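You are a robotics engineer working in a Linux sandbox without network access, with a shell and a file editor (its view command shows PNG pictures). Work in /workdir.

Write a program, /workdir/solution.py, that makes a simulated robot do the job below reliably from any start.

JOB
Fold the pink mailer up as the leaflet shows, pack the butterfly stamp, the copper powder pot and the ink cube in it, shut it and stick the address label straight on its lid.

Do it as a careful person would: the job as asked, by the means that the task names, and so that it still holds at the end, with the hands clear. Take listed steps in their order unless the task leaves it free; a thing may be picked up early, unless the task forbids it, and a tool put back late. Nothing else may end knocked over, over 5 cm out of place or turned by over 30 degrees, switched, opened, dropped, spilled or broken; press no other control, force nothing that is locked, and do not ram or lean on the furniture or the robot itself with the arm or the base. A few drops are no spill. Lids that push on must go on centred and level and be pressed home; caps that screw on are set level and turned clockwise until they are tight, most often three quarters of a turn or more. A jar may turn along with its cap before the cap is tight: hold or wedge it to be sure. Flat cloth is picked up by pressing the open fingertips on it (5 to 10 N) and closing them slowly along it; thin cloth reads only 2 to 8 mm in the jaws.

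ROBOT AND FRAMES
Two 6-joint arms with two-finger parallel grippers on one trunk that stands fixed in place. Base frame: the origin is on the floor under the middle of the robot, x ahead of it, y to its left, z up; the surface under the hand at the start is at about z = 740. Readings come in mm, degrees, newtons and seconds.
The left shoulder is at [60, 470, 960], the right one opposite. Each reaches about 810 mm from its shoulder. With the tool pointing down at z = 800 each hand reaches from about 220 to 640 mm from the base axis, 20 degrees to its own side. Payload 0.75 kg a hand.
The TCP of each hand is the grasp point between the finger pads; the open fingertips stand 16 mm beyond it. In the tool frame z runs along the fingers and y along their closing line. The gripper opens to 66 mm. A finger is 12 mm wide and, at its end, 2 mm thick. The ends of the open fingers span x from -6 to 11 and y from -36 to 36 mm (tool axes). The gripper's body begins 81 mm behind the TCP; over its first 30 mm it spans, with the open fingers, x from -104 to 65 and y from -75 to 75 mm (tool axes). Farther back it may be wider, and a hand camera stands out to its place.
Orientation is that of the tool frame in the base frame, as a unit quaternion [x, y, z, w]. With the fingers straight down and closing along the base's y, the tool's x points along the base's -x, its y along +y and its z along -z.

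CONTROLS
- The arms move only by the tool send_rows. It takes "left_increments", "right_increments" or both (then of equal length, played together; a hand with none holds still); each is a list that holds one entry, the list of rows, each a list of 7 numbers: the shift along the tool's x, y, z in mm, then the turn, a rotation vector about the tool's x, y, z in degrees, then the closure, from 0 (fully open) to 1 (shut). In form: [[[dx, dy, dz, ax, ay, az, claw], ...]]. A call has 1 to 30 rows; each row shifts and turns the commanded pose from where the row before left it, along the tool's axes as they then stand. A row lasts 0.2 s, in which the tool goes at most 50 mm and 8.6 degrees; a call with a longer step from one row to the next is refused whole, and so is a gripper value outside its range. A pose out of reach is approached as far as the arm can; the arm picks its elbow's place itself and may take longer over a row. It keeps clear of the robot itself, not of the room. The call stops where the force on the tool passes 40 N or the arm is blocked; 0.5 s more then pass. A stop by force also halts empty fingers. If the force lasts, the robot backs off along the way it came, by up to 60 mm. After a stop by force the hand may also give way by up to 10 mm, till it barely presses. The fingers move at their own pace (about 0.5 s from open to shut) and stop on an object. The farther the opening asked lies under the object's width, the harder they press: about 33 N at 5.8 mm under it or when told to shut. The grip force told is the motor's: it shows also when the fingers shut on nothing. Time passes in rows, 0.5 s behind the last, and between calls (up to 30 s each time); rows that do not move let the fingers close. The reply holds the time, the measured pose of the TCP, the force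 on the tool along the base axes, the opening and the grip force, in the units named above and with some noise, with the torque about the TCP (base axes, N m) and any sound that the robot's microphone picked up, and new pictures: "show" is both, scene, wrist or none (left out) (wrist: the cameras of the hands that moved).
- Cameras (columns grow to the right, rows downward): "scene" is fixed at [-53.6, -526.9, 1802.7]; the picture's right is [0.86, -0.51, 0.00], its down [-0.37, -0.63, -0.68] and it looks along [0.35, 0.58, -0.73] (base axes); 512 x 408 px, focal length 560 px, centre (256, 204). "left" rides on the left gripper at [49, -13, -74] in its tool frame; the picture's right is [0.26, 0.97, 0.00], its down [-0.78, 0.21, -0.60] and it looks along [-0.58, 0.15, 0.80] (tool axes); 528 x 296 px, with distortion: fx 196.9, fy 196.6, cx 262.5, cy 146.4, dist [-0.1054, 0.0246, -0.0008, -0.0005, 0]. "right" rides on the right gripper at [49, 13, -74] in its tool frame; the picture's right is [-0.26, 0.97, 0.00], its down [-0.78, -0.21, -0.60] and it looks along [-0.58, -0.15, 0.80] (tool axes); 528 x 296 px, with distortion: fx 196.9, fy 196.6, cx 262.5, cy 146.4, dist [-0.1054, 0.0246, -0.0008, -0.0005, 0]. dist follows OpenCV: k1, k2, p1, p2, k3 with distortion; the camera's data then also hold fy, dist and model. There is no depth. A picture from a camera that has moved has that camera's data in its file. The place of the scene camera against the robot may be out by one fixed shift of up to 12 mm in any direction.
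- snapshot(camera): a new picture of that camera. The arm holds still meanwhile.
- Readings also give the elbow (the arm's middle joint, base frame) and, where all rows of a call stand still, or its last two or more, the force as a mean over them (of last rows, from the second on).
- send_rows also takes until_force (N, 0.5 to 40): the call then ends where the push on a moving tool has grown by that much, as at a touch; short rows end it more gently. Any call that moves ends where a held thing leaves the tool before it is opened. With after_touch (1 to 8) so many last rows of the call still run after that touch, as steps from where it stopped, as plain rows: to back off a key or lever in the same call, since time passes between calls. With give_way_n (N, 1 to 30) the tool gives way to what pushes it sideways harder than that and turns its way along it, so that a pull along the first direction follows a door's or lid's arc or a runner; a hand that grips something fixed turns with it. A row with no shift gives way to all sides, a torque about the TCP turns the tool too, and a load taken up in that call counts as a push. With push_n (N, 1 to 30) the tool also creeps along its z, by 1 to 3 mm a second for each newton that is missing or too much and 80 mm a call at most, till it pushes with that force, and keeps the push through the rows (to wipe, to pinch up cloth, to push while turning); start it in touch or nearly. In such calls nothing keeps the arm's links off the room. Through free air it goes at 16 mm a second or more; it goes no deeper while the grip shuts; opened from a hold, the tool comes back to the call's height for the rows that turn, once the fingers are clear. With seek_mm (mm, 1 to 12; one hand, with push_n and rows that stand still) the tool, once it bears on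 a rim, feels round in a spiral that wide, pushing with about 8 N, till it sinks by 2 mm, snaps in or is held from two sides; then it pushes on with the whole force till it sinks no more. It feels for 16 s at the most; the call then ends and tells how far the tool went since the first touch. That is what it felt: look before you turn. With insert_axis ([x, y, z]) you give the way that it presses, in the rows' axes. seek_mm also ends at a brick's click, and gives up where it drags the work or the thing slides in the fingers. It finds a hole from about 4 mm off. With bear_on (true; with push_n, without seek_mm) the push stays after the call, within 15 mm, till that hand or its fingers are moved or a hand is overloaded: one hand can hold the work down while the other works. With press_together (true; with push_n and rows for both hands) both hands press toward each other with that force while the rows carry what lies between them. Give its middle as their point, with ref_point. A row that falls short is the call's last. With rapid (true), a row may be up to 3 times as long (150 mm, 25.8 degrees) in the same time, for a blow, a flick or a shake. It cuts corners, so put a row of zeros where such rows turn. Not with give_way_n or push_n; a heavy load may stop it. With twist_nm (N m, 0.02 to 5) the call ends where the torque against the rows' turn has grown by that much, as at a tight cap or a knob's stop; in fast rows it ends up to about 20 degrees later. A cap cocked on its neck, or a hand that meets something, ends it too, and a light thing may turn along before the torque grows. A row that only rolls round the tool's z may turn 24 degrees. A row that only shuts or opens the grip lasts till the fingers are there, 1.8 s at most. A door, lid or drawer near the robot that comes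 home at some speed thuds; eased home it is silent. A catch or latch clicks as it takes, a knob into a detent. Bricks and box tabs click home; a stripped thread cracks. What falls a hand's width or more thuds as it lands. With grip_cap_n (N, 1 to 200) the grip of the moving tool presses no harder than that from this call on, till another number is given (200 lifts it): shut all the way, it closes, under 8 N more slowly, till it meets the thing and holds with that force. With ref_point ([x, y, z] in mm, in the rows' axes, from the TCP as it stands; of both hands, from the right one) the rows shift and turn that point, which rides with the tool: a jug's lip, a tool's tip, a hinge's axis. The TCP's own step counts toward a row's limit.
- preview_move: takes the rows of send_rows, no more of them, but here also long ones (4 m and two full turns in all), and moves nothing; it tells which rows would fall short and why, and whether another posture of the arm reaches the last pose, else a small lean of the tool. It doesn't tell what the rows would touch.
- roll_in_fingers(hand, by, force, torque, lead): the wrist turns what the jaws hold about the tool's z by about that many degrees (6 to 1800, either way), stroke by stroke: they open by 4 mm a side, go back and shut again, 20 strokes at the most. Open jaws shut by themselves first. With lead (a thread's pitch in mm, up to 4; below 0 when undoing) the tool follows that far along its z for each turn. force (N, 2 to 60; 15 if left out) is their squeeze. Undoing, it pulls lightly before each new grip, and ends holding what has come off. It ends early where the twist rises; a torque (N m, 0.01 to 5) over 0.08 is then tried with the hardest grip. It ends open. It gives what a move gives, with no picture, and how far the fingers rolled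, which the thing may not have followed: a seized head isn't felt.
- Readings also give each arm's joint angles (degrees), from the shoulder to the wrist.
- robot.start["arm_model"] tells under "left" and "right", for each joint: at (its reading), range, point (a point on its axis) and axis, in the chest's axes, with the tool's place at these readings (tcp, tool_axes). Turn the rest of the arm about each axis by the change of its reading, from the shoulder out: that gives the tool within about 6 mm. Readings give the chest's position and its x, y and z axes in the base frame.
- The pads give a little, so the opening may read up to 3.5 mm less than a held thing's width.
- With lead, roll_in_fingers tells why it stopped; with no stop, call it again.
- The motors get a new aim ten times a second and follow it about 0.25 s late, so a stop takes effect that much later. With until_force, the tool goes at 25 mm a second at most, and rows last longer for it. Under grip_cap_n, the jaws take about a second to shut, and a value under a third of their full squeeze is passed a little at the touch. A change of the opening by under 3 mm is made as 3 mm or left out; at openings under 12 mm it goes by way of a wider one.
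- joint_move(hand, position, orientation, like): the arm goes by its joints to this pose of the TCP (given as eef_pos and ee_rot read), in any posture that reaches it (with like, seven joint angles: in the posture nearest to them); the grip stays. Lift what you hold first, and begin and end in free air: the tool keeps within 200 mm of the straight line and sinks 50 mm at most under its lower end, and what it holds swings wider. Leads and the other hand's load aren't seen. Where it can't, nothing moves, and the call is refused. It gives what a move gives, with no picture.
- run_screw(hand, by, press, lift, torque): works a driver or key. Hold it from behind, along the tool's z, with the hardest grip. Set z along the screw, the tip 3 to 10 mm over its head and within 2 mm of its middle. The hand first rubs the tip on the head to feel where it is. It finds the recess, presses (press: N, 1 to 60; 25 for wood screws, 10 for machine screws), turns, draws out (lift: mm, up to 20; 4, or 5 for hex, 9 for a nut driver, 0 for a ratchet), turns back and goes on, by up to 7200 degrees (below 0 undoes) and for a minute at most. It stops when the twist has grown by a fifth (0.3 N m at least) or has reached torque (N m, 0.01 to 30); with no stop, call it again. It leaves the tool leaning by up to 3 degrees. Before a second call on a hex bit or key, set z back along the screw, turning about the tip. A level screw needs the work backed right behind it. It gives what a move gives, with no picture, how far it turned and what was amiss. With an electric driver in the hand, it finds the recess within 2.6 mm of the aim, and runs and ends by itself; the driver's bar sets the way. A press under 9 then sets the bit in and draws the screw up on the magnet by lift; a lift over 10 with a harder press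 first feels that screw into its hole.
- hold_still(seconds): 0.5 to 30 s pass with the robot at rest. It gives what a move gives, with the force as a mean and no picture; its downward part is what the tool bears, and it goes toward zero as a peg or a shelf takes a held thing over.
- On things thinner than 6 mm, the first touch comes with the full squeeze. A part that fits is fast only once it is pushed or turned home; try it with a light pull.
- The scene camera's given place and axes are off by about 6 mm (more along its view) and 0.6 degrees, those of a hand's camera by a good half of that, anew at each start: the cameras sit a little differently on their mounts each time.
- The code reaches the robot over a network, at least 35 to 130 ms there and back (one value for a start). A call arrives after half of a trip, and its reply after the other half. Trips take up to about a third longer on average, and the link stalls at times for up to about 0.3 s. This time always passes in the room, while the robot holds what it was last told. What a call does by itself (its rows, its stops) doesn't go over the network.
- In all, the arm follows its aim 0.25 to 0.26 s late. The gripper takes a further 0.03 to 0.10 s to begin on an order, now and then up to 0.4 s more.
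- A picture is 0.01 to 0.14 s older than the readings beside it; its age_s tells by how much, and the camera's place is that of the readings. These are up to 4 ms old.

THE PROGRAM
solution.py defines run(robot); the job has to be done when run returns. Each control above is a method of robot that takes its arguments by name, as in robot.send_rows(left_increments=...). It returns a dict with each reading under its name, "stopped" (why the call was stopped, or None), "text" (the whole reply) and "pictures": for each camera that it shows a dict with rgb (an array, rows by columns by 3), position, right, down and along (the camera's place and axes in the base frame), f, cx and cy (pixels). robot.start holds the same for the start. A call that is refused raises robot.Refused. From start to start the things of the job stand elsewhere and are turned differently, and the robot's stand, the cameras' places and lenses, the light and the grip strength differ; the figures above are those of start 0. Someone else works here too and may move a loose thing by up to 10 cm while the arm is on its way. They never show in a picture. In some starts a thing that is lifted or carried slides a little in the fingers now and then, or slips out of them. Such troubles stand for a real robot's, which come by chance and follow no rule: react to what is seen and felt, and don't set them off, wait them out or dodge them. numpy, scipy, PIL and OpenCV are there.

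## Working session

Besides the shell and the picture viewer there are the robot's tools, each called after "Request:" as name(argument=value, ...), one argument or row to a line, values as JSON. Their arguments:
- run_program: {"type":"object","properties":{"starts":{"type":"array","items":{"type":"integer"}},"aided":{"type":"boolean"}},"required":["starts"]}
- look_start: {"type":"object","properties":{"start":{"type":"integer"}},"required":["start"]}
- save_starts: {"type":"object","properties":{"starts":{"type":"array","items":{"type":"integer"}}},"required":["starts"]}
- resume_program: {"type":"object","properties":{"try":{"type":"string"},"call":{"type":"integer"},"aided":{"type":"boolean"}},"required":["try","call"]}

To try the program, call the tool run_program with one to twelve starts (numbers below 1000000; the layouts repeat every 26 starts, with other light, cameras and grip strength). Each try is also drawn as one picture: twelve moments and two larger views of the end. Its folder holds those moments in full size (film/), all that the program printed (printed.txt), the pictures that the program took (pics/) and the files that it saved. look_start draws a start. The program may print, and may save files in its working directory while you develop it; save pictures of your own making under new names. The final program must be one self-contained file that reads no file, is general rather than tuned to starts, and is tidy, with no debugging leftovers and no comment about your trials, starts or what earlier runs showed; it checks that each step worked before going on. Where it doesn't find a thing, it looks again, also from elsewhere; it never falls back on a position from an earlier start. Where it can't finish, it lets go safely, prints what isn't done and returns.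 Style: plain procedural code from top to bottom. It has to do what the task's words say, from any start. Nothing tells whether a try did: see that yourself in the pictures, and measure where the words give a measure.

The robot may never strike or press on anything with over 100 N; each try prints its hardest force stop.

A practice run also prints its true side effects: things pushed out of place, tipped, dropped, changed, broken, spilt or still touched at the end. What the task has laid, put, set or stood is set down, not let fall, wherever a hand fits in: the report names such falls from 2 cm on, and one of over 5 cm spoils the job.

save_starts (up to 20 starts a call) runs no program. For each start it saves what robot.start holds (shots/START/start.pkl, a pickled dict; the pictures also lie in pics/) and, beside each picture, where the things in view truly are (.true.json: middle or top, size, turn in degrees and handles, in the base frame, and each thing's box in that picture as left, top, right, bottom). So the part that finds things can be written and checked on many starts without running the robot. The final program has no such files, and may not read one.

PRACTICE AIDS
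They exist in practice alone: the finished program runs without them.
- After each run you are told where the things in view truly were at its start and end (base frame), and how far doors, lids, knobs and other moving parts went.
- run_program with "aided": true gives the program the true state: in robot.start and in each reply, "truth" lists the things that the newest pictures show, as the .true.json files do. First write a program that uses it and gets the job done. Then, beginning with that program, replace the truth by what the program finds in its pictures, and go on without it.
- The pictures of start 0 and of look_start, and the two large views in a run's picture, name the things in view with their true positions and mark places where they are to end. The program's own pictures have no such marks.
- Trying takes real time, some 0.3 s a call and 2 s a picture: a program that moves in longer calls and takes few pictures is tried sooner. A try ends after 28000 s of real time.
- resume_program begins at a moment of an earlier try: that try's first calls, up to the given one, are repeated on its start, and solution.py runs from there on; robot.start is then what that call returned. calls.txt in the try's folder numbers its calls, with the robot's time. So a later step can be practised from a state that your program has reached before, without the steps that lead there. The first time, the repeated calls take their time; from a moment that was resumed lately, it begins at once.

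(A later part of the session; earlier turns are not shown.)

View /workdir/tmp/m0.png

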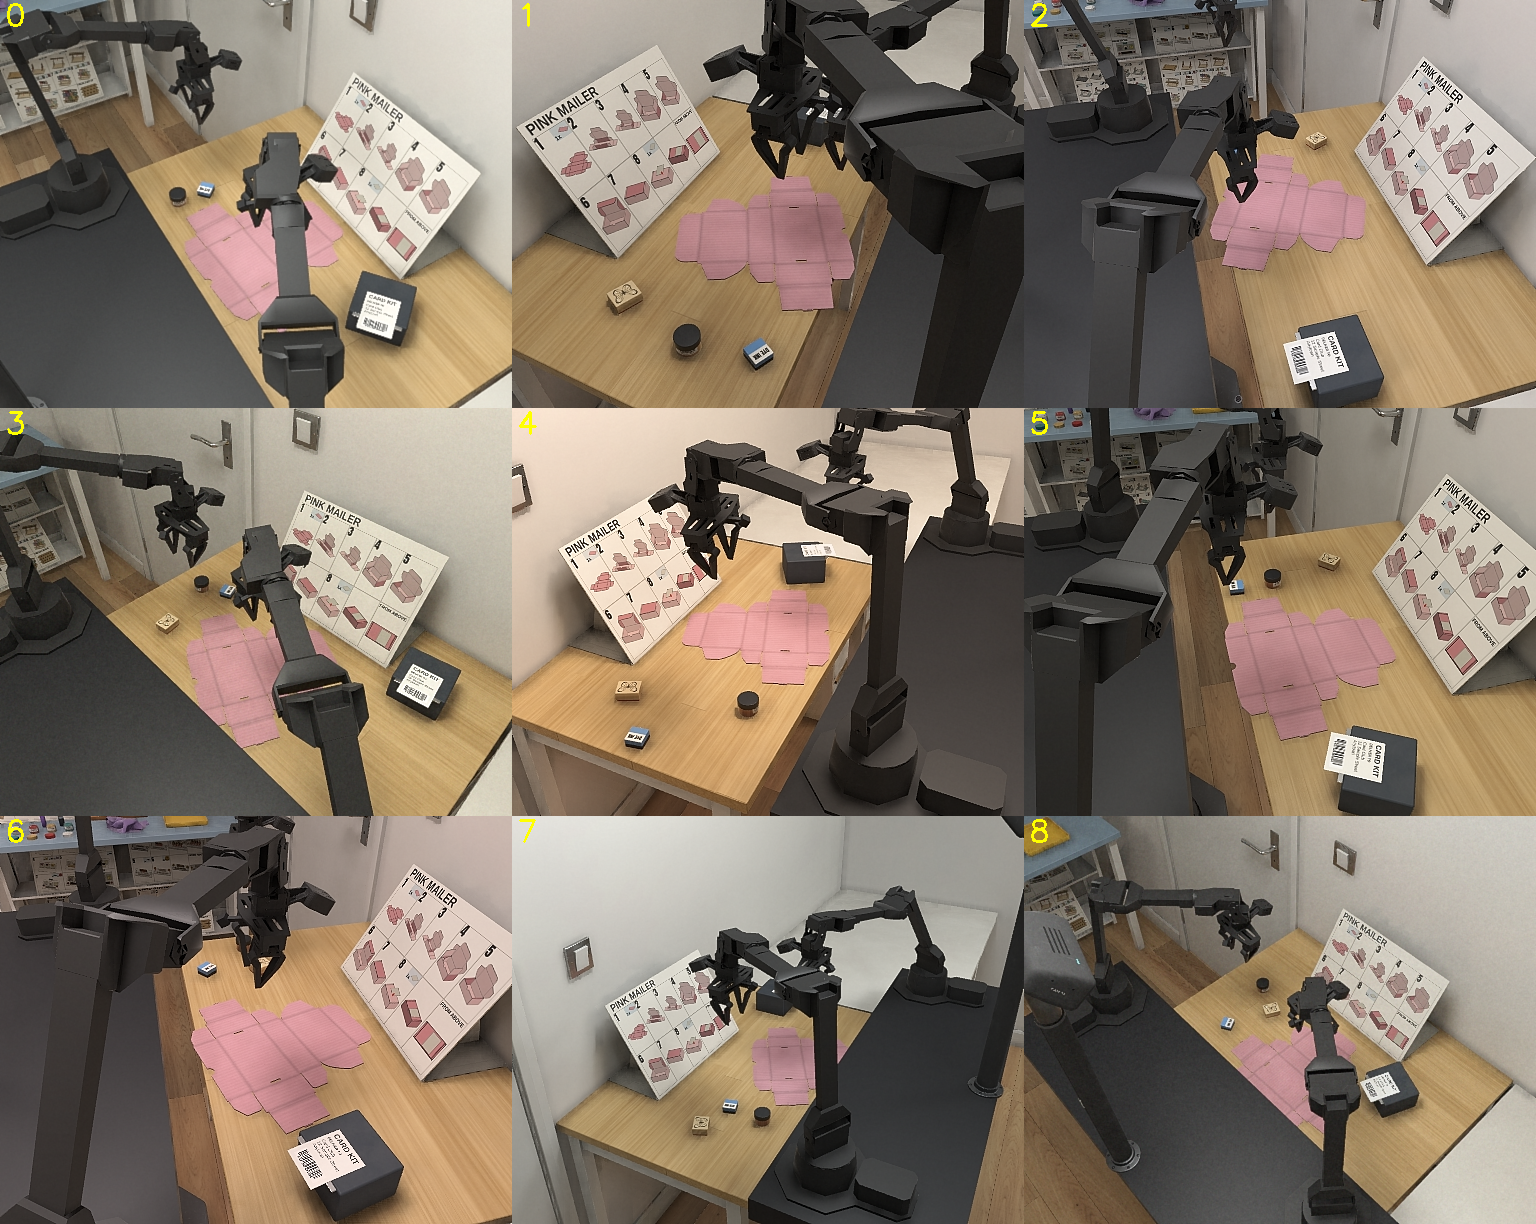

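View /workdir/tmp/m1.png

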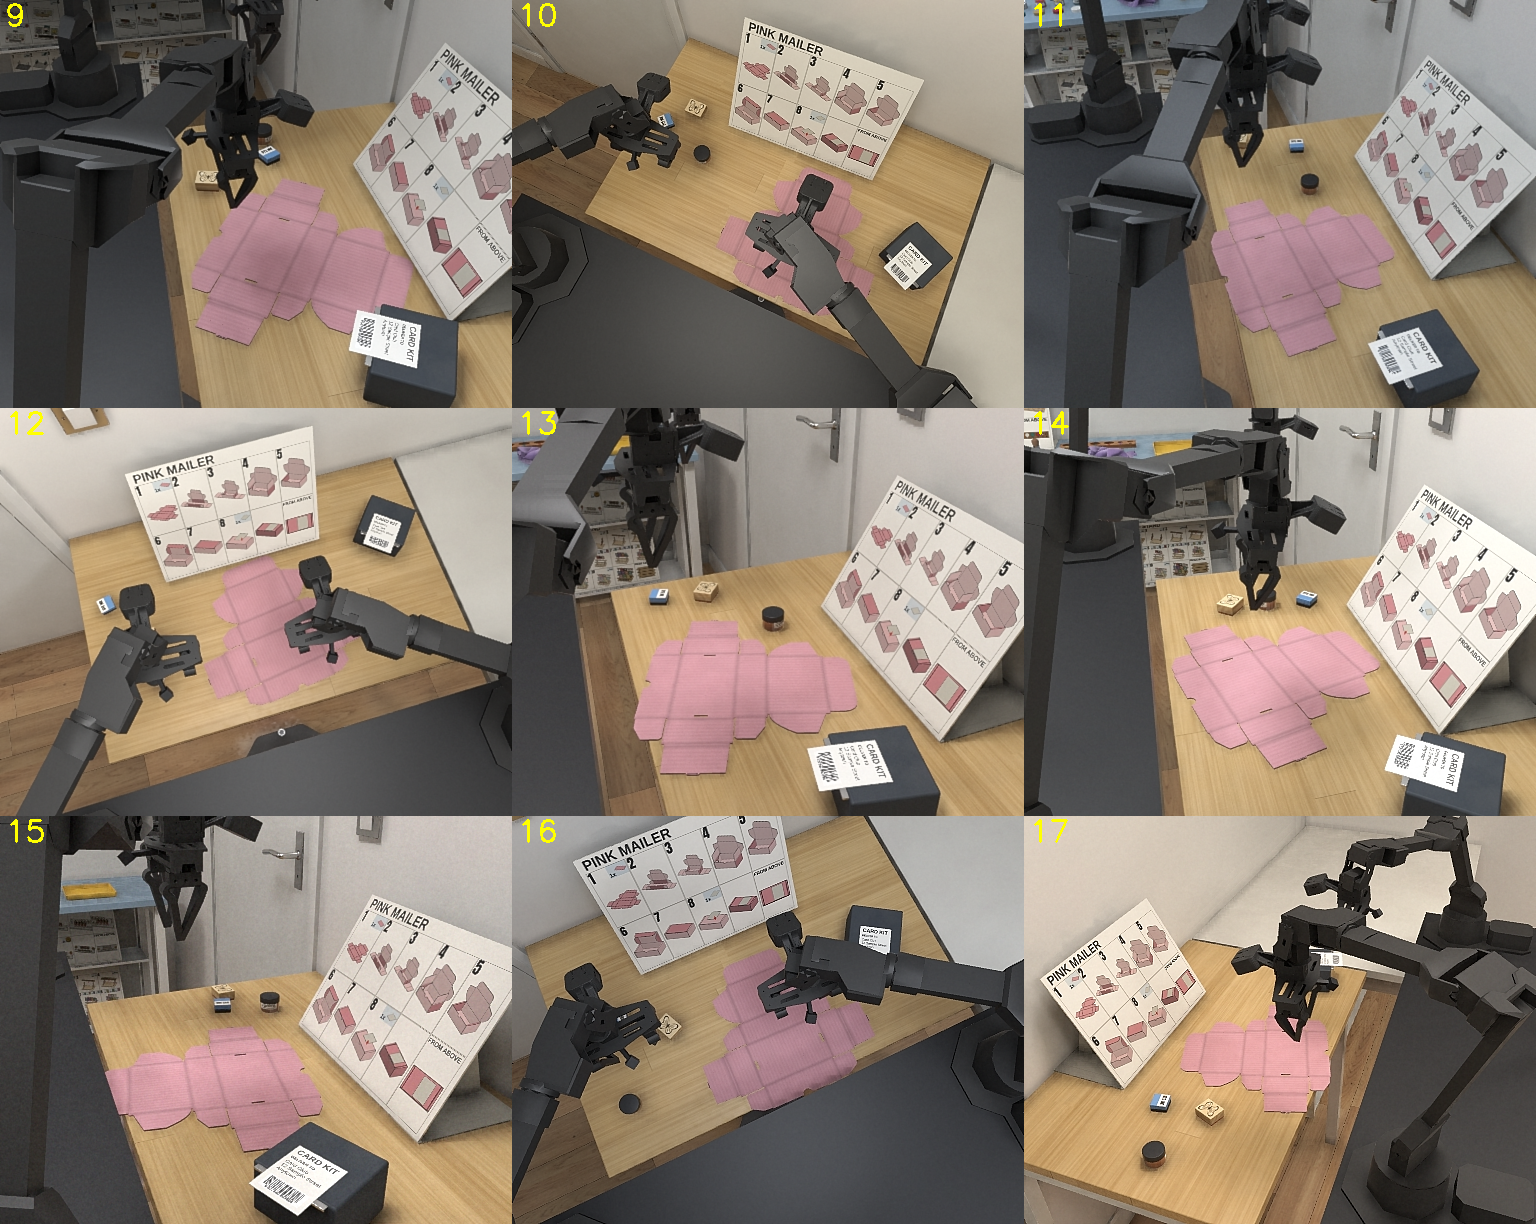

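View /workdir/tmp/m2.png

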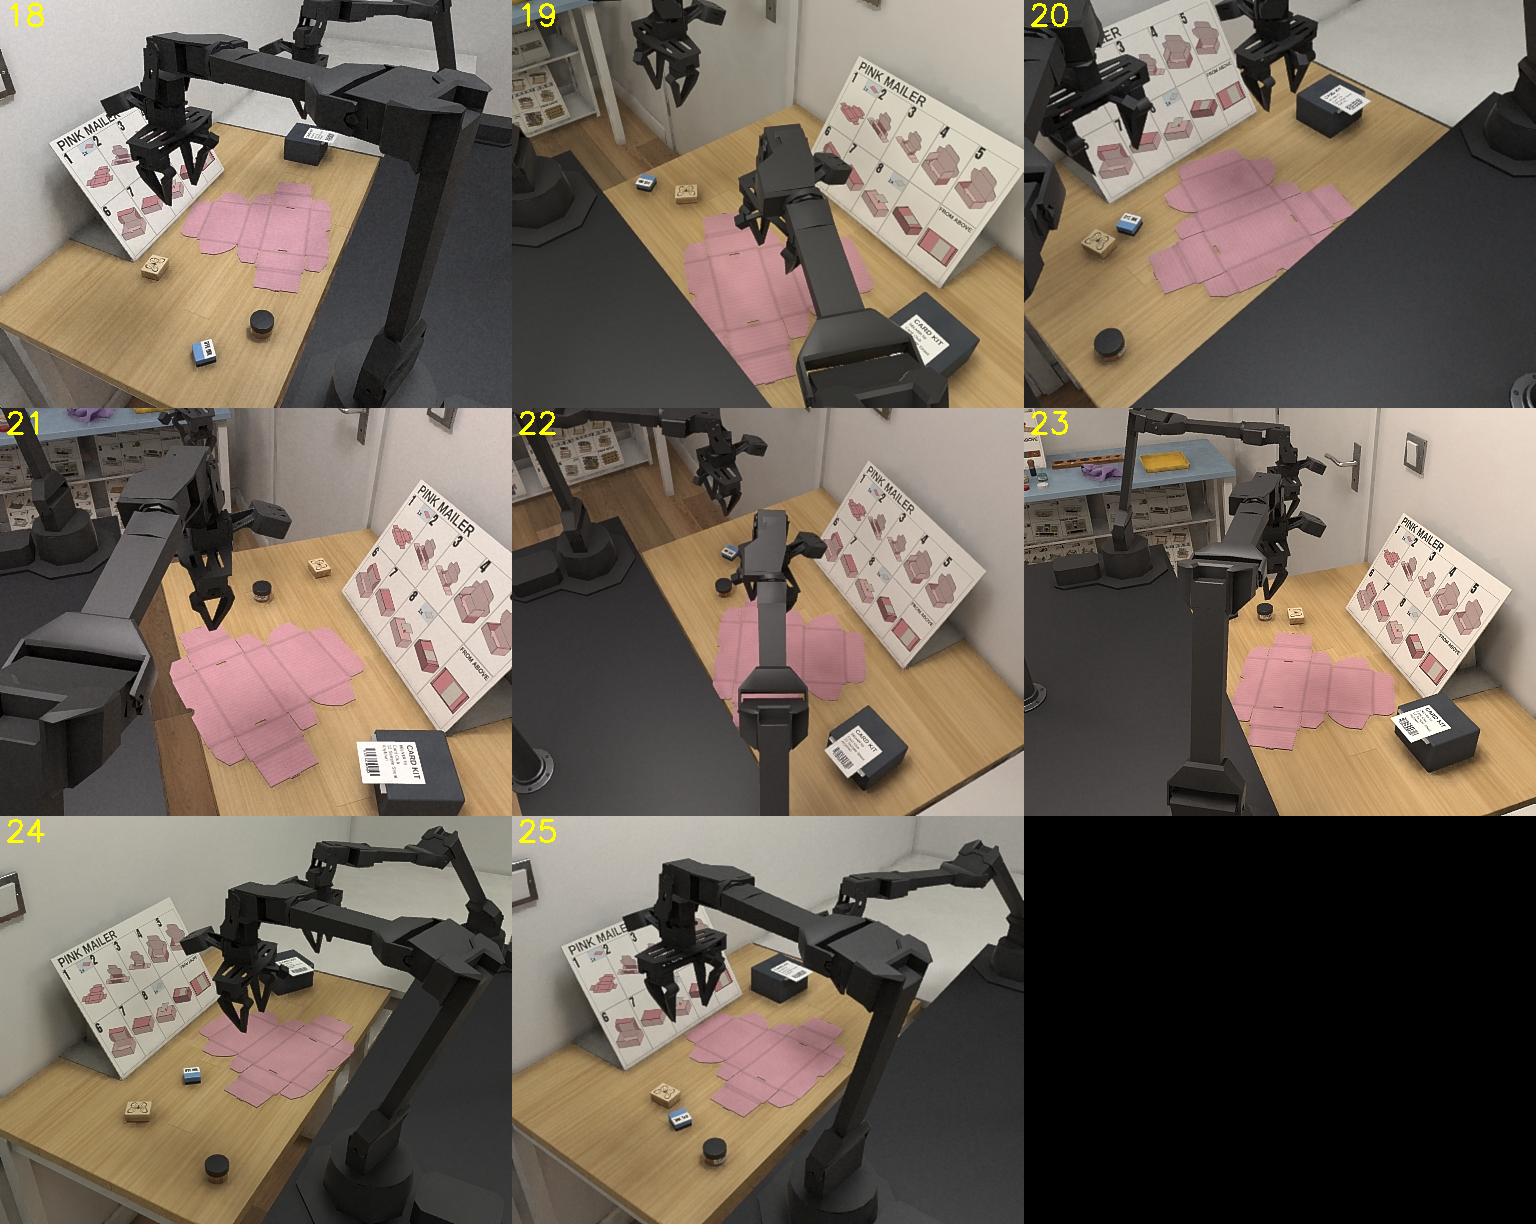

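```bash
cd /workdir; cat > tmp/geo.py <<'E'
import json, numpy as np, collections
acc=collections.defaultdict(list)
for s in range(26):
    th={}
    for c in ['scene','left','right']:
        for x in json.load(open(f'shots/{s}/pics/000_{c}.true.json'))['things']:
            th[x['name']]=x
    m=th['pink mailer']; a=np.radians(m['yaw'])
    # refine yaw
    R=np.array([[np.cos(a),-np.sin(a),0],[np.sin(a),np.cos(a),0],[0,0,1]])
    o=np.array(m['centre'])
    for n,x in th.items():
        if 'pivot' in x:
            acc[n].append(np.r_[R.T@(np.array(x['centre'])-o),R.T@(np.array(x['pivot'])-o),R.T@np.array(x['axis']),R.T@(np.array(x.get('handles',[[np.nan]*3])[0])-o),x['shut_open'],x['now']])
        elif n not in acc: acc[n]=[]
np.set_printoptions(precision=1,suppress=True,linewidth=200)
for n,v in acc.items():
    if v:
        v=np.array(v); print(n,len(v),'c',v.mean(0)[:3],'piv',v.mean(0)[3:6],'ax',v.mean(0)[6:9],'h',v.mean(0)[9:12],v.mean(0)[12:])
    else: print(n)
E
python3 tmp/geo.py
```

```text
pink mailer
butterfly stamp
pink mailer inside
copper powder pot
ink cube
address label
pink mailer left inner wall 16 c [-173.7    0.1    0. ] piv [-148.1    0.1    0. ] ax [0. 1. 0.] h [-192.1    0.1    0. ] [90.  0.  0.]
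pink mailer left wall top 13 c [-144.8   -0.2    0. ] piv [-141.2   -0.1    0. ] ax [-0.  1.  0.] h [nan nan nan] [90.  0.  0.]
pink mailer left back ear 13 c [-107.2   76.8    0. ] piv [-84.8  78.9   0. ] ax [-0.  1.  0.] h [-124.5   73.     0. ] [90.  0.  0.]
pink mailer left outer wall 18 c [-115.    0.    0.] piv [-88.2   0.    0. ] ax [0. 1. 0.] h [nan nan nan] [90.  0.  0.]
pink mailer right inner wall 20 c [173.9   0.2   0. ] piv [148.1   0.1   0. ] ax [ 0. -1.  0.] h [192.1   0.3   0. ] [90.  0.  0.]
pink mailer right wall top 25 c [144.9   0.    0. ] piv [141.3   0.1   0. ] ax [ 0. -1.  0.] h [nan nan nan] [90.  0.  0.]
pink mailer right front ear 23 c [107.4 -76.5   0. ] piv [ 85.  -78.6   0. ] ax [ 0. -1.  0.] h [124.5 -72.5   0. ] [90.  0.  0.]
pink mailer right outer wall 25 c [115.    0.2   0. ] piv [88.3  0.1  0. ] ax [ 0. -1.  0.] h [nan nan nan] [90.  0.  0.]
pink mailer left lid wing 6 c [-95.9 155.3   0. ] piv [-76.7 152.9   0. ] ax [0. 1. 0.] h [-112.7  166.     0. ] [90.  0.  0.]
pink mailer left front ear 16 c [-107.1  -76.6    0. ] piv [-84.8 -78.7   0. ] ax [-0.  1.  0.] h [-124.3  -72.8    0. ] [90.  0.  0.]
pink mailer front wall 22 c [ -0.  -77.6   0. ] piv [  0.1 -51.4   0. ] ax [-1. -0.  0.] h [nan nan nan] [90.  0.  0.]
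pink mailer back wall 20 c [-0.  78.2  0. ] piv [-0.1 51.6  0. ] ax [1. 0. 0.] h [nan nan nan] [90.  0.  0.]
pink mailer right back ear 20 c [107.2  76.9   0. ] piv [84.8 78.9  0. ] ax [ 0. -1.  0.] h [124.4  72.8   0. ] [90.  0.  0.]
pink mailer right lid wing 11 c [ 95.9 155.3   0. ] piv [ 76.9 153.    0. ] ax [ 0. -1.  0.] h [112.8 166.1   0. ] [90.  0.  0.]
pink mailer lid 11 c [ -0.  154.8   0. ] piv [  0.  104.6   0. ] ax [ 1. -0.  0.] h [nan nan nan] [90.  0.  0.]
pink mailer tuck flap 1 c [  1.1 228.    0. ] piv [  1.5 204.7   0. ] ax [ 1. -0.  0.] h [  1.6 242.7   0. ] [90.  0.  0.]
```

Request:
look_start(
  start=13,
)

```text
t: 0.0
left_eef_pos: [406.6, 334.8, 1073.5]
left_ee_rot: [0.0, 1.0, 0.003, -0.006]
left_wrist_force: [0.0, -0.4, 0.1]
left_torque: [-0.03, -0.03, 0.0]
left_gripper_width: 66.0
left_gripper_force: 0.1
left_joint angles: [21.3, 3.0, 0.0, 83.8, -0.1, 94.0, 21.3]
left_elbow: [129.9, 443.0, 1255.9]
right_eef_pos: [289.4, -23.7, 1064.9]
right_ee_rot: [0.0, 1.0, -0.005, -0.005]
right_wrist_force: [0.2, -0.9, 0.2]
right_torque: [0.02, 0.01, 0.0]
right_gripper_width: 66.0
right_gripper_force: 0.0
right_joint angles: [62.7, 34.3, 0.0, 38.1, 0.2, 108.3, 62.7]
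right_elbow: [160.0, -276.2, 1174.1]
chest position: [0.1, -0.1, 960.0]
chest axes: [[1.0, 0.0, 0.0], [0.0, 1.0, 0.0], [0.0, 0.0, 1.0]]
pictures: runs/003_start13/pics/000_scene.png, runs/003_start13/pics/000_right.png, runs/003_start13/pics/000_left.png
```

View /workdir/runs/003_start13/pics/000_scene.png

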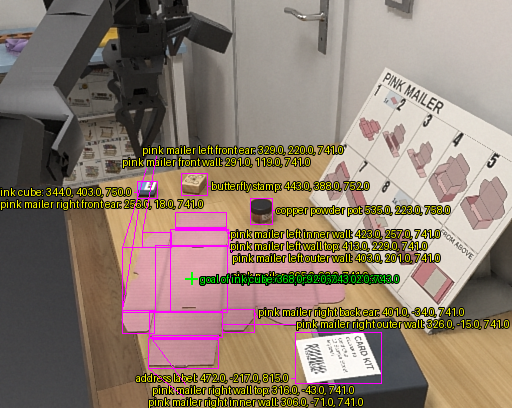

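```bash
cd /workdir; cat > solution.py <<'E'
import numpy as np
from scipy.spatial.transform import Rotation as Rot
from PIL import Image

def pose(r,h):
    return np.array(r[h+'_eef_pos']), Rot.from_quat(r[h+'_ee_rot']).as_matrix()

def rows_to(p0,R0,p1,R1,claw,step=40,ang=8):
    rv=Rot.from_matrix(R0.T@R1).as_rotvec()
    n=int(max(1,np.ceil(np.linalg.norm(p1-p0)/step),np.ceil(np.degrees(np.linalg.norm(rv))/ang)))
    rows=[];R=R0
    for i in range(n):
        rows.append(list(R.T@(p1-p0)/n)+list(np.degrees(rv/n))+[claw])
        R=R@Rot.from_rotvec(rv/n).as_matrix()
    return rows

DOWN=np.diag([-1.,1,-1])
def ori(yaw,pitch=0):
    return Rot.from_euler('z',yaw,degrees=True).as_matrix()@Rot.from_euler('y',-pitch,degrees=True).as_matrix()@DOWN

def run(robot):
    r=robot.start
    print([a for a in dir(robot) if not a.startswith('_')])
    print(r.get('truth'))
    cmd={h:pose(r,h) for h in ('left','right')}
    def go(h,p,R,claw=0,show='wrist'):
        p=np.array(p,float)
        rows=rows_to(*cmd[h],p,R,claw)
        r=robot.send_rows(**{h+'_increments':[rows]},show=show)
        cmd[h]=(p,R)
        q,Q=pose(r,h)
        print(h,p,q-p,np.degrees(Rot.from_matrix(Q@R.T).as_rotvec()).round(1),r['stopped'],r[h+'_wrist_force'])
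        return r
    r=go('right',[330,-200,1000],ori(0))
    print(r['text']); print(r.keys())
    r=go('left',[480,150,950],ori(-10,10))
    r=go('left',[530,100,930],ori(-20,20))
    r=go('left',[520,0,930],ori(-20,20))
    r=go('left',[520,150,860],ori(-20,20))
    r=go('left',[520,50,860],ori(-20,20))
    r=go('left',[500,-30,860],ori(-20,20))
    r=go('left',[330,100,950],ori(-20,-10))
    r=go('left',[330,350,950],ori(0,-10),show='both')
    r=go('right',[380,-200,880],ori(0,10))
    r=go('right',[340,-200,830],ori(0,50))
    r=go('right',[340,-200,950],ori(0,0))
    r=go('right',[330,90,950],ori(-20,-30))
    r=go('right',[330,90,850],ori(-20,-30),claw=1)
E
```

```text
(no output)
```

Request:
run_program(
  starts=[13],
  aided=true,
)

```text
start 13: the program ran to its end; ended at 24 s after 14 calls; force stops 0; side effects: none; picture: runs/004_start13/film.png
truly, at the start (base frame, mm): pink mailer middle [365.0, 93.0, 741.0], turned -110.0 degrees; butterfly stamp middle [443.0, 388.0, 752.0], turned -125.0 degrees; pink mailer inside top [368.0, 92.0, 743.0], turned -110.0 degrees; copper powder pot middle [535.0, 223.0, 758.0], turned 39.0 degrees; ink cube middle [344.0, 403.0, 750.0], turned -111.0 degrees; address label middle [472.0, -217.0, 815.0], turned -102.0 degrees; pink mailer right wall top middle [316.0, -43.0, 741.0], turned to -0.0 degrees (shut 90.0, open 0.0); pink mailer right outer wall middle [326.0, -15.0, 741.0], turned to -0.0 degrees (shut 90.0, open 0.0); pink mailer right inner wall middle [306.0, -71.0, 741.0], turned to -0.0 degrees (shut 90.0, open 0.0); pink mailer right front ear middle [256.0, 18.0, 741.0], turned to -0.0 degrees (shut 90.0, open 0.0); pink mailer right back ear middle [401.0, -34.0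, 741.0], turned to 0.0 degrees (shut 90.0, open 0.0); pink mailer left inner wall middle [423.0, 257.0, 741.0], turned to -0.0 degrees (shut 90.0, open 0.0); pink mailer left wall top middle [413.0, 229.0, 741.0], turned to -0.0 degrees (shut 90.0, open 0.0); pink mailer front wall middle [291.0, 119.0, 741.0], turned to 0.0 degrees (shut 90.0, open 0.0); pink mailer left outer wall middle [403.0, 201.0, 741.0], turned to -0.0 degrees (shut 90.0, open 0.0); pink mailer left front ear middle [329.0, 220.0, 741.0], turned to -0.0 degrees (shut 90.0, open 0.0)
truly, at the end (base frame, mm): pink mailer middle [365.0, 93.0, 741.0], turned -110.0 degrees; butterfly stamp middle [443.0, 388.0, 752.0], turned -125.0 degrees; pink mailer inside top [368.0, 92.0, 743.0], turned -110.0 degrees; copper powder pot middle [535.0, 223.0, 758.0], turned 39.0 degrees; ink cube middle [344.0, 403.0, 750.0], turned -111.0 degrees; address label middle [472.0, -217.0, 815.0], turned -102.0 degrees; pink mailer right outer wall middle [326.0, -15.0, 741.0], turned to -0.0 degrees (shut 90.0, open 0.0); pink mailer right wall top middle [316.0, -43.0, 741.0], turned to -0.0 degrees (shut 90.0, open 0.0); pink mailer right back ear middle [401.0, -34.0, 741.0], turned to 0.0 degrees (shut 90.0, open 0.0); pink mailer right front ear middle [256.0, 18.0, 741.0], turned to -0.0 degrees (shut 90.0, open 0.0); pink mailer right inner wall middle [306.0, -71.0, 741.0], turned to -0.0 degrees (shut 90.0, open 0.0); pink mailer back wall middle [438.0, 67.0, 741.0], turned to -0.0 degrees (shut 90.0, open 0.0); pink mailer front wall middle [291.0, 119.0, 741.0], turned to 0.0 degrees (shut 90.0, open 0.0); pink mailer right lid wing middle [478.0, -50.0, 741.0], turned to 0.0 degrees (shut 90.0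, open 0.0); pink mailer lid middle [510.0, 41.0, 741.0], turned to -0.0 degrees (shut 90.0, open 0.0); pink mailer left outer wall middle [403.0, 201.0, 741.0], turned to -0.0 degrees (shut 90.0, open 0.0)
truly, parts that move: pink mailer right wall top turns from 90 (shut) to 0 (open) degrees: -0 at the start, -0 to -0 on the way, -0 at the end; pink mailer right outer wall turns from 90 (shut) to 0 (open) degrees: -0 at the start, -0 to -0 on the way, -0 at the end; pink mailer right inner wall turns from 90 (shut) to 0 (open) degrees: -0 at the start, -0 to -0 on the way, -0 at the end; pink mailer right front ear turns from 90 (shut) to 0 (open) degrees: -0 at the start, -0 to -0 on the way, -0 at the end; pink mailer right back ear turns from 90 (shut) to 0 (open) degrees: 0 at the start, 0 to 0 on the way, 0 at the end; pink mailer left inner wall turns from 90 (shut) to 0 (open) degrees: -0 at the start, -0 to -0 on the way, -0 at the end; pink mailer left wall top turns from 90 (shut) to 0 (open) degrees: -0 at the start, -0 to -0 on the way, -0 at the end; pink mailer front wall turns from 90 (shut) to 0 (open) degrees: 0 at the start, 0 to 0 on the way, 0 at the end
entre': [329.0, 220.0, 741.0], 'handles': [[338.0, 235.0, 741.0]], 'moves': 'turns', 'axis': [0.94, -0.34, 0.0], 'pivot': [319.0, 199.0, 741.0], 'now': -0.0, 'shut_open': [90.0, 0.0]}]
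right [ 330. -200. 1000.] [-1.4 -0.3 -6.3] [-0.3  0.9 -0.1] None [7.8, 8.1, 2.0]
t: 1.6
left_eef_pos: [406.5, 334.8, 1073.7]
left_ee_rot: [0.0, 1.0, 0.003, -0.006]
left_wrist_force: [-3.2, 1.0, -2.3]
left_torque: [-0.12, -0.2, -0.03]
left_gripper_width: 66.0
left_gripper_force: 0.1
left_joint angles: [21.3, 3.0, 0.0, 83.8, -0.1, 94.0, 21.3]
left_elbow: [129.9, 443.0, 1255.9]
right_eef_pos: [328.6, -200.3, 993.7]
right_ee_rot: [0.001, 1.0, -0.003, -0.008]
right_wrist_force: [7.8, 8.1, 2.0]
right_torque: [-0.13, 0.21, -0.05]
right_gripper_width: 66.0
right_gripper_force: 0.1
right_joint angles: [44.9, 5.8, 0.0, 95.5, 0.4, 79.6, 44.9]
right_elbow: [124.0, -407.0, 1252.1]
right joints allow a turn about the tool's z of: [130.0, -220.0]
chest position: [0.1, -0.1, 960.0]
chest axes: [[1.0, 0.0, 0.0], [0.0, 1.0, 0.0], [0.0, 0.0, 1.0]]
dict_keys(['stopped', 'text', 't', 'left_eef_pos', 'left_ee_rot', 'left_wrist_force', 'left_torque', 'left_gripper_width', 'left_gripper_force', 'left_joint angles', 'left_elbow', 'right_eef_pos', 'right_ee_rot', 'right_wrist_force', 'right_torque', 'right_gripper_width', 'right_gripper_force', 'right_joint angles', 'right_elbow', "right joints allow a turn about the tool's z of", 'chest position', 'chest axes', 'truth', 'pictures'])
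left [480. 150. 950.] [-1.1  3.9  2.3] [0.5 0.5 0. ] None [-11.4, 9.7, -2.5]
left [530. 100. 930.] [-0.2  4.7 -1.4] [0.6 0.5 0.7] None [-13.7, 12.7, -1.5]
left [520.   0. 930.] [ 3.  19.9 -1.6] [0.4 0.1 0.1] None [-5.4, 6.6, 0.7]
left [520. 150. 860.] [  0.   18.2 -14.6] [1.3 1.3 0.2] None [12.9, -10.4, -3.5]
left [520.  50. 860.] [ 1.5 21.9 -0.8] [0.4 0.1 0.2] None [-14.1, 12.9, -0.7]
left [500. -30. 860.] [ 3.3 18.9 -2.8] [0.5 0.1 0.1] None [-14.3, 16.9, -0.6]
left [330. 100. 950.] [  2.2  17.4 -11.7] [ 1.3  0.2 -0.2] None [6.2, -9.0, -1.5]
left [330. 350. 950.] [ 0.4 17.4 -1.9] [-0.1  0.3 -0.3] None [10.2, -4.1, 0.6]
right [ 380. -200.  880.] [-2.6  3.6  9.8] [ 0.9 -0.1  0.3] None [0.8, 2.2, 4.1]
right [ 340. -200.  830.] [3.  4.7 6.1] [ 1.6 -0.1 -0.4] None [1.4, 1.3, 3.4]
right [ 340. -200.  950.] [-1.2 -0.9  1.7] [ 0.6 -0.9  0.1] None [-6.5, -6.6, -2.4]
right [330.  90. 950.] [  3.5 -71.8   5. ] [-0.9 -7.9  4.6] None [-6.1, -9.5, -0.7]
right [330.  90. 850.] [ 12.2 -72.1   8. ] [-0.9 -7.4  5. ] None [3.7, 4.7, 3.4]
```

```bash
cd /workdir; ls runs/004_start13 runs/004_start13/pics runs/004_start13/film; cat runs/004_start13/calls.txt | cut -c1-250; head -c 300 runs/004_start13/printed.txt; cat > tmp/mp.py <<'E'
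import sys, glob, numpy as np, cv2
# usage: mp.py out cols scale files...
out,cols,sc=sys.argv[1],int(sys.argv[2]),float(sys.argv[3])
ims=[]
for f in sys.argv[4:]:
    im=cv2.imread(f); im=cv2.resize(im,None,fx=sc,fy=sc,interpolation=cv2.INTER_CUBIC if sc>1 else cv2.INTER_AREA)
    cv2.putText(im,f.split('/')[-1][:-4],(4,16),0,0.55,(0,255,255),2); ims.append(im)
H=max(i.shape[0] for i in ims);W=max(i.shape[1] for i in ims)
ims=[cv2.copyMakeBorder(i,0,H-i.shape[0],0,W-i.shape[1],0) for i in ims]
while len(ims)%cols: ims.append(np.zeros_like(ims[0]))
cv2.imwrite(out,np.vstack([np.hstack(ims[i:i+cols]) for i in range(0,len(ims),cols)]))
E
python3 tmp/mp.py tmp/a.png 3 1 $(ls runs/004_start13/pics/*.png | grep -v scene | grep -v 000_)
```

```text
runs/004_start13:
calls.txt
film
film.png
pics
printed.txt
solution.py

runs/004_start13/film:
00_0s.png
01_0s.png
02_6s.png
03_6s.png
04_12s.png
05_12s.png
06_14s.png
07_14s.png
08_20s.png
09_20s.png
10_24s.png
11_24s.png

runs/004_start13/pics:
000_left.json
000_left.png
000_right.json
000_right.png
000_scene.json
000_scene.png
001_right.json
001_right.png
002_left.json
002_left.png
003_left.json
003_left.png
004_left.json
004_left.png
006_left.json
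006_left.png
007_left.json
007_left.png
008_left.json
008_left.png
009_left.json
009_left.png
011_left.json
011_left.png
011_scene.json
011_scene.png
012_right.json
012_right.png
013_right.json
013_right.png
014_right.json
014_right.png
016_right.json
016_right.png
017_right.json
017_right.png
1 1.6 s send_rows
2 3.5 s send_rows
3 4.5 s send_rows
4 5.8 s send_rows
5 7.7 s send_rows
6 9.0 s send_rows
7 10.2 s send_rows
8 12.3 s send_rows
9 14.5 s send_rows
10 15.9 s send_rows
11 17.8 s send_rows
12 19.9 s send_rows
13 22.0 s send_rows
14 23.5 s send_rows
['Refused', 'start']
[{'name': 'pink mailer', 'centre': [365.0, 93.0, 741.0], 'size': [176.0, 103.0, 3.0], 'yaw': -110.0, 'tilt': 0, 'foot_top_z': [740.0, 743.0]}, {'name': 'butterfly stamp', 'centre': [443.0, 388.0, 752.0], 'size': [50.0, 40.0, 24.0], 'yaw': -125.0, 'tilt': 0, 'foot_top_z': [740.0,
```

View /workdir/tmp/a.png

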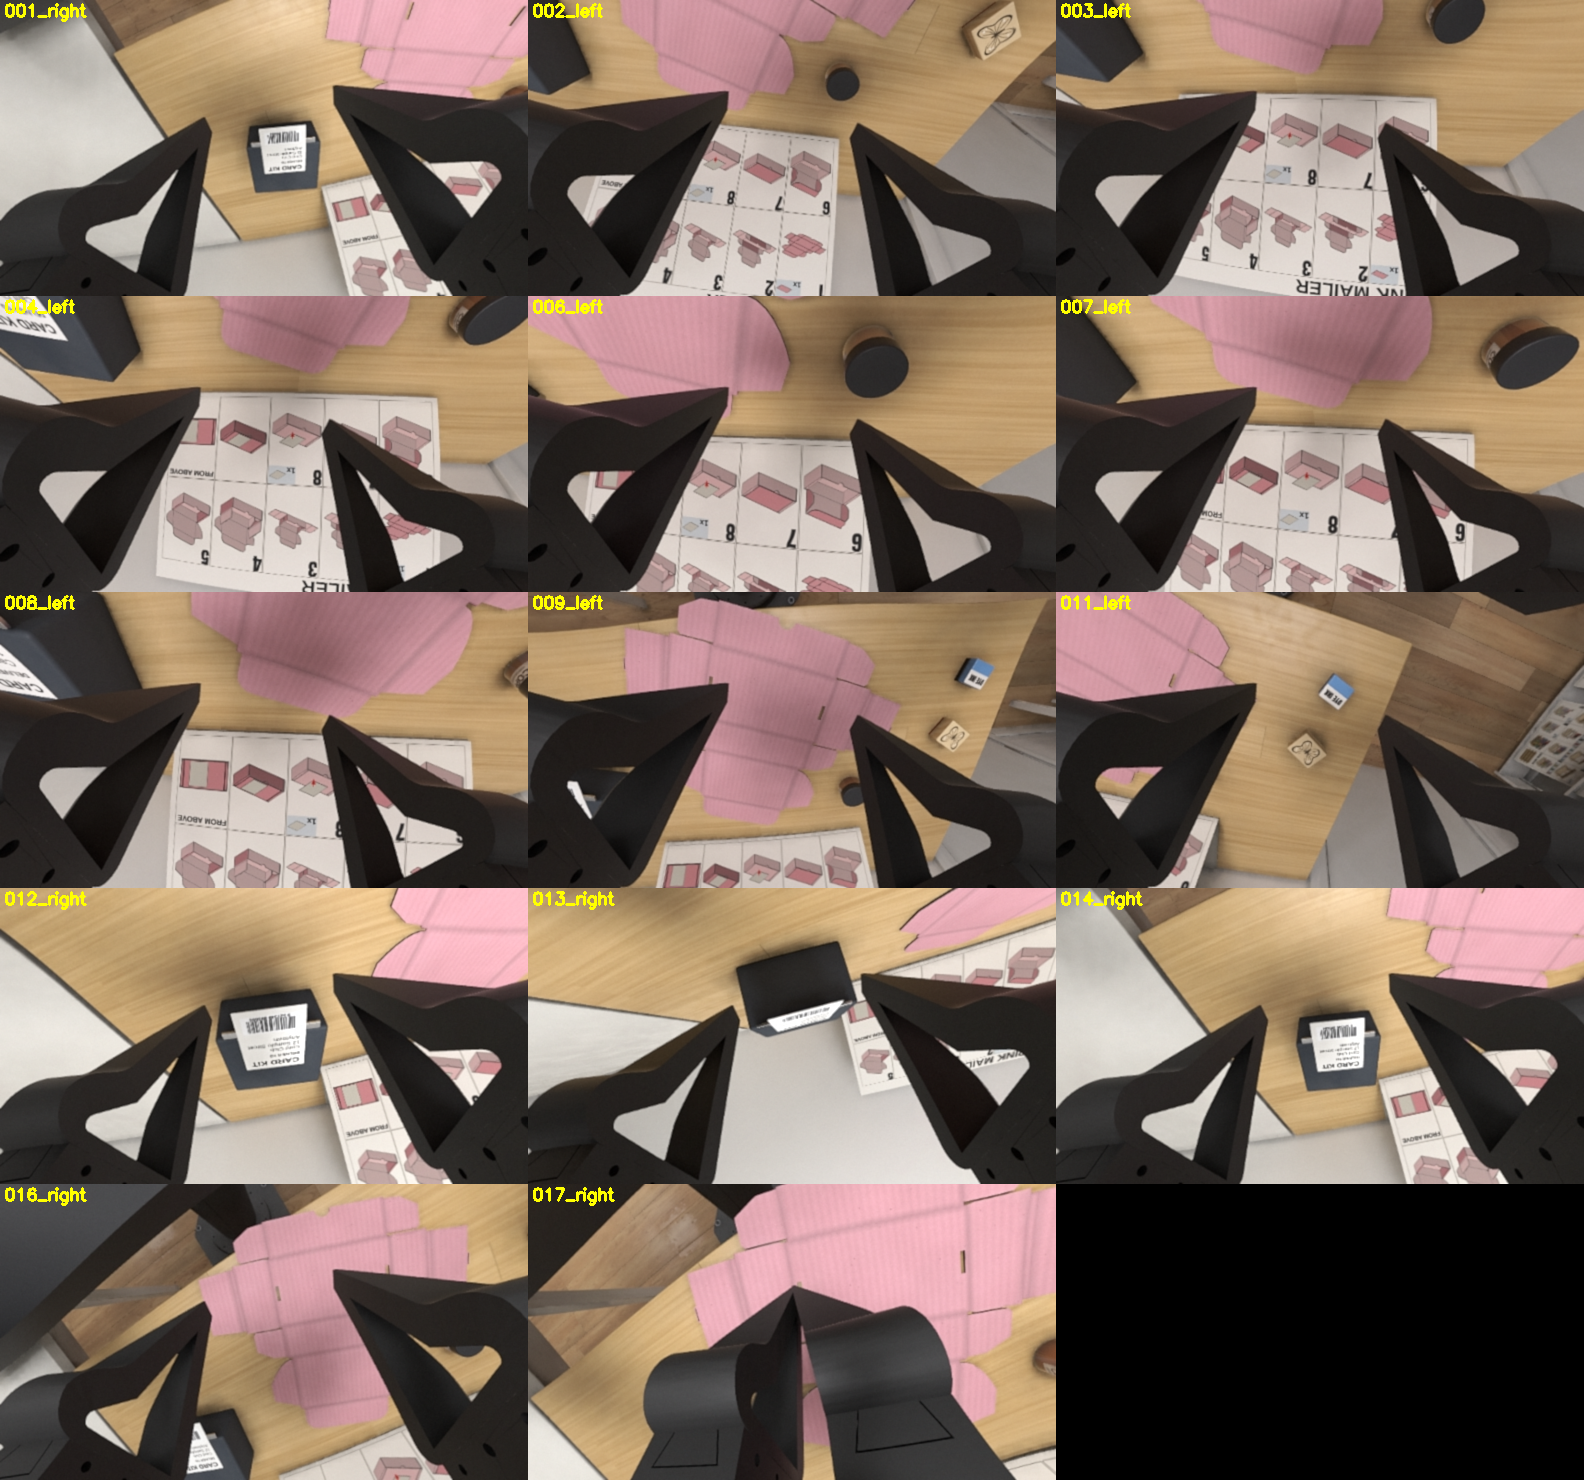

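```bash
cd /workdir; python3 - <<'E'
import cv2, numpy as np, pickle
a=cv2.imread('runs/004_start13/pics/006_left.png')[130:296,60:350][::-1,::-1]
b=cv2.imread('runs/004_start13/pics/008_left.png')[130:296,100:390][::-1,::-1]
c=cv2.imread('shots/13/pics/000_scene.png')[60:335,300:512]
d=cv2.imread('shots/16/pics/000_scene.png')[0:166,50:340]
f=lambda i,s:cv2.resize(i,None,fx=s,fy=s,interpolation=cv2.INTER_LANCZOS4)
cv2.imwrite('tmp/a.png',np.vstack([f(a,4),f(b,4)]))
cv2.imwrite('tmp/b.png',f(c,5))
E
```

```text
(no output)
```

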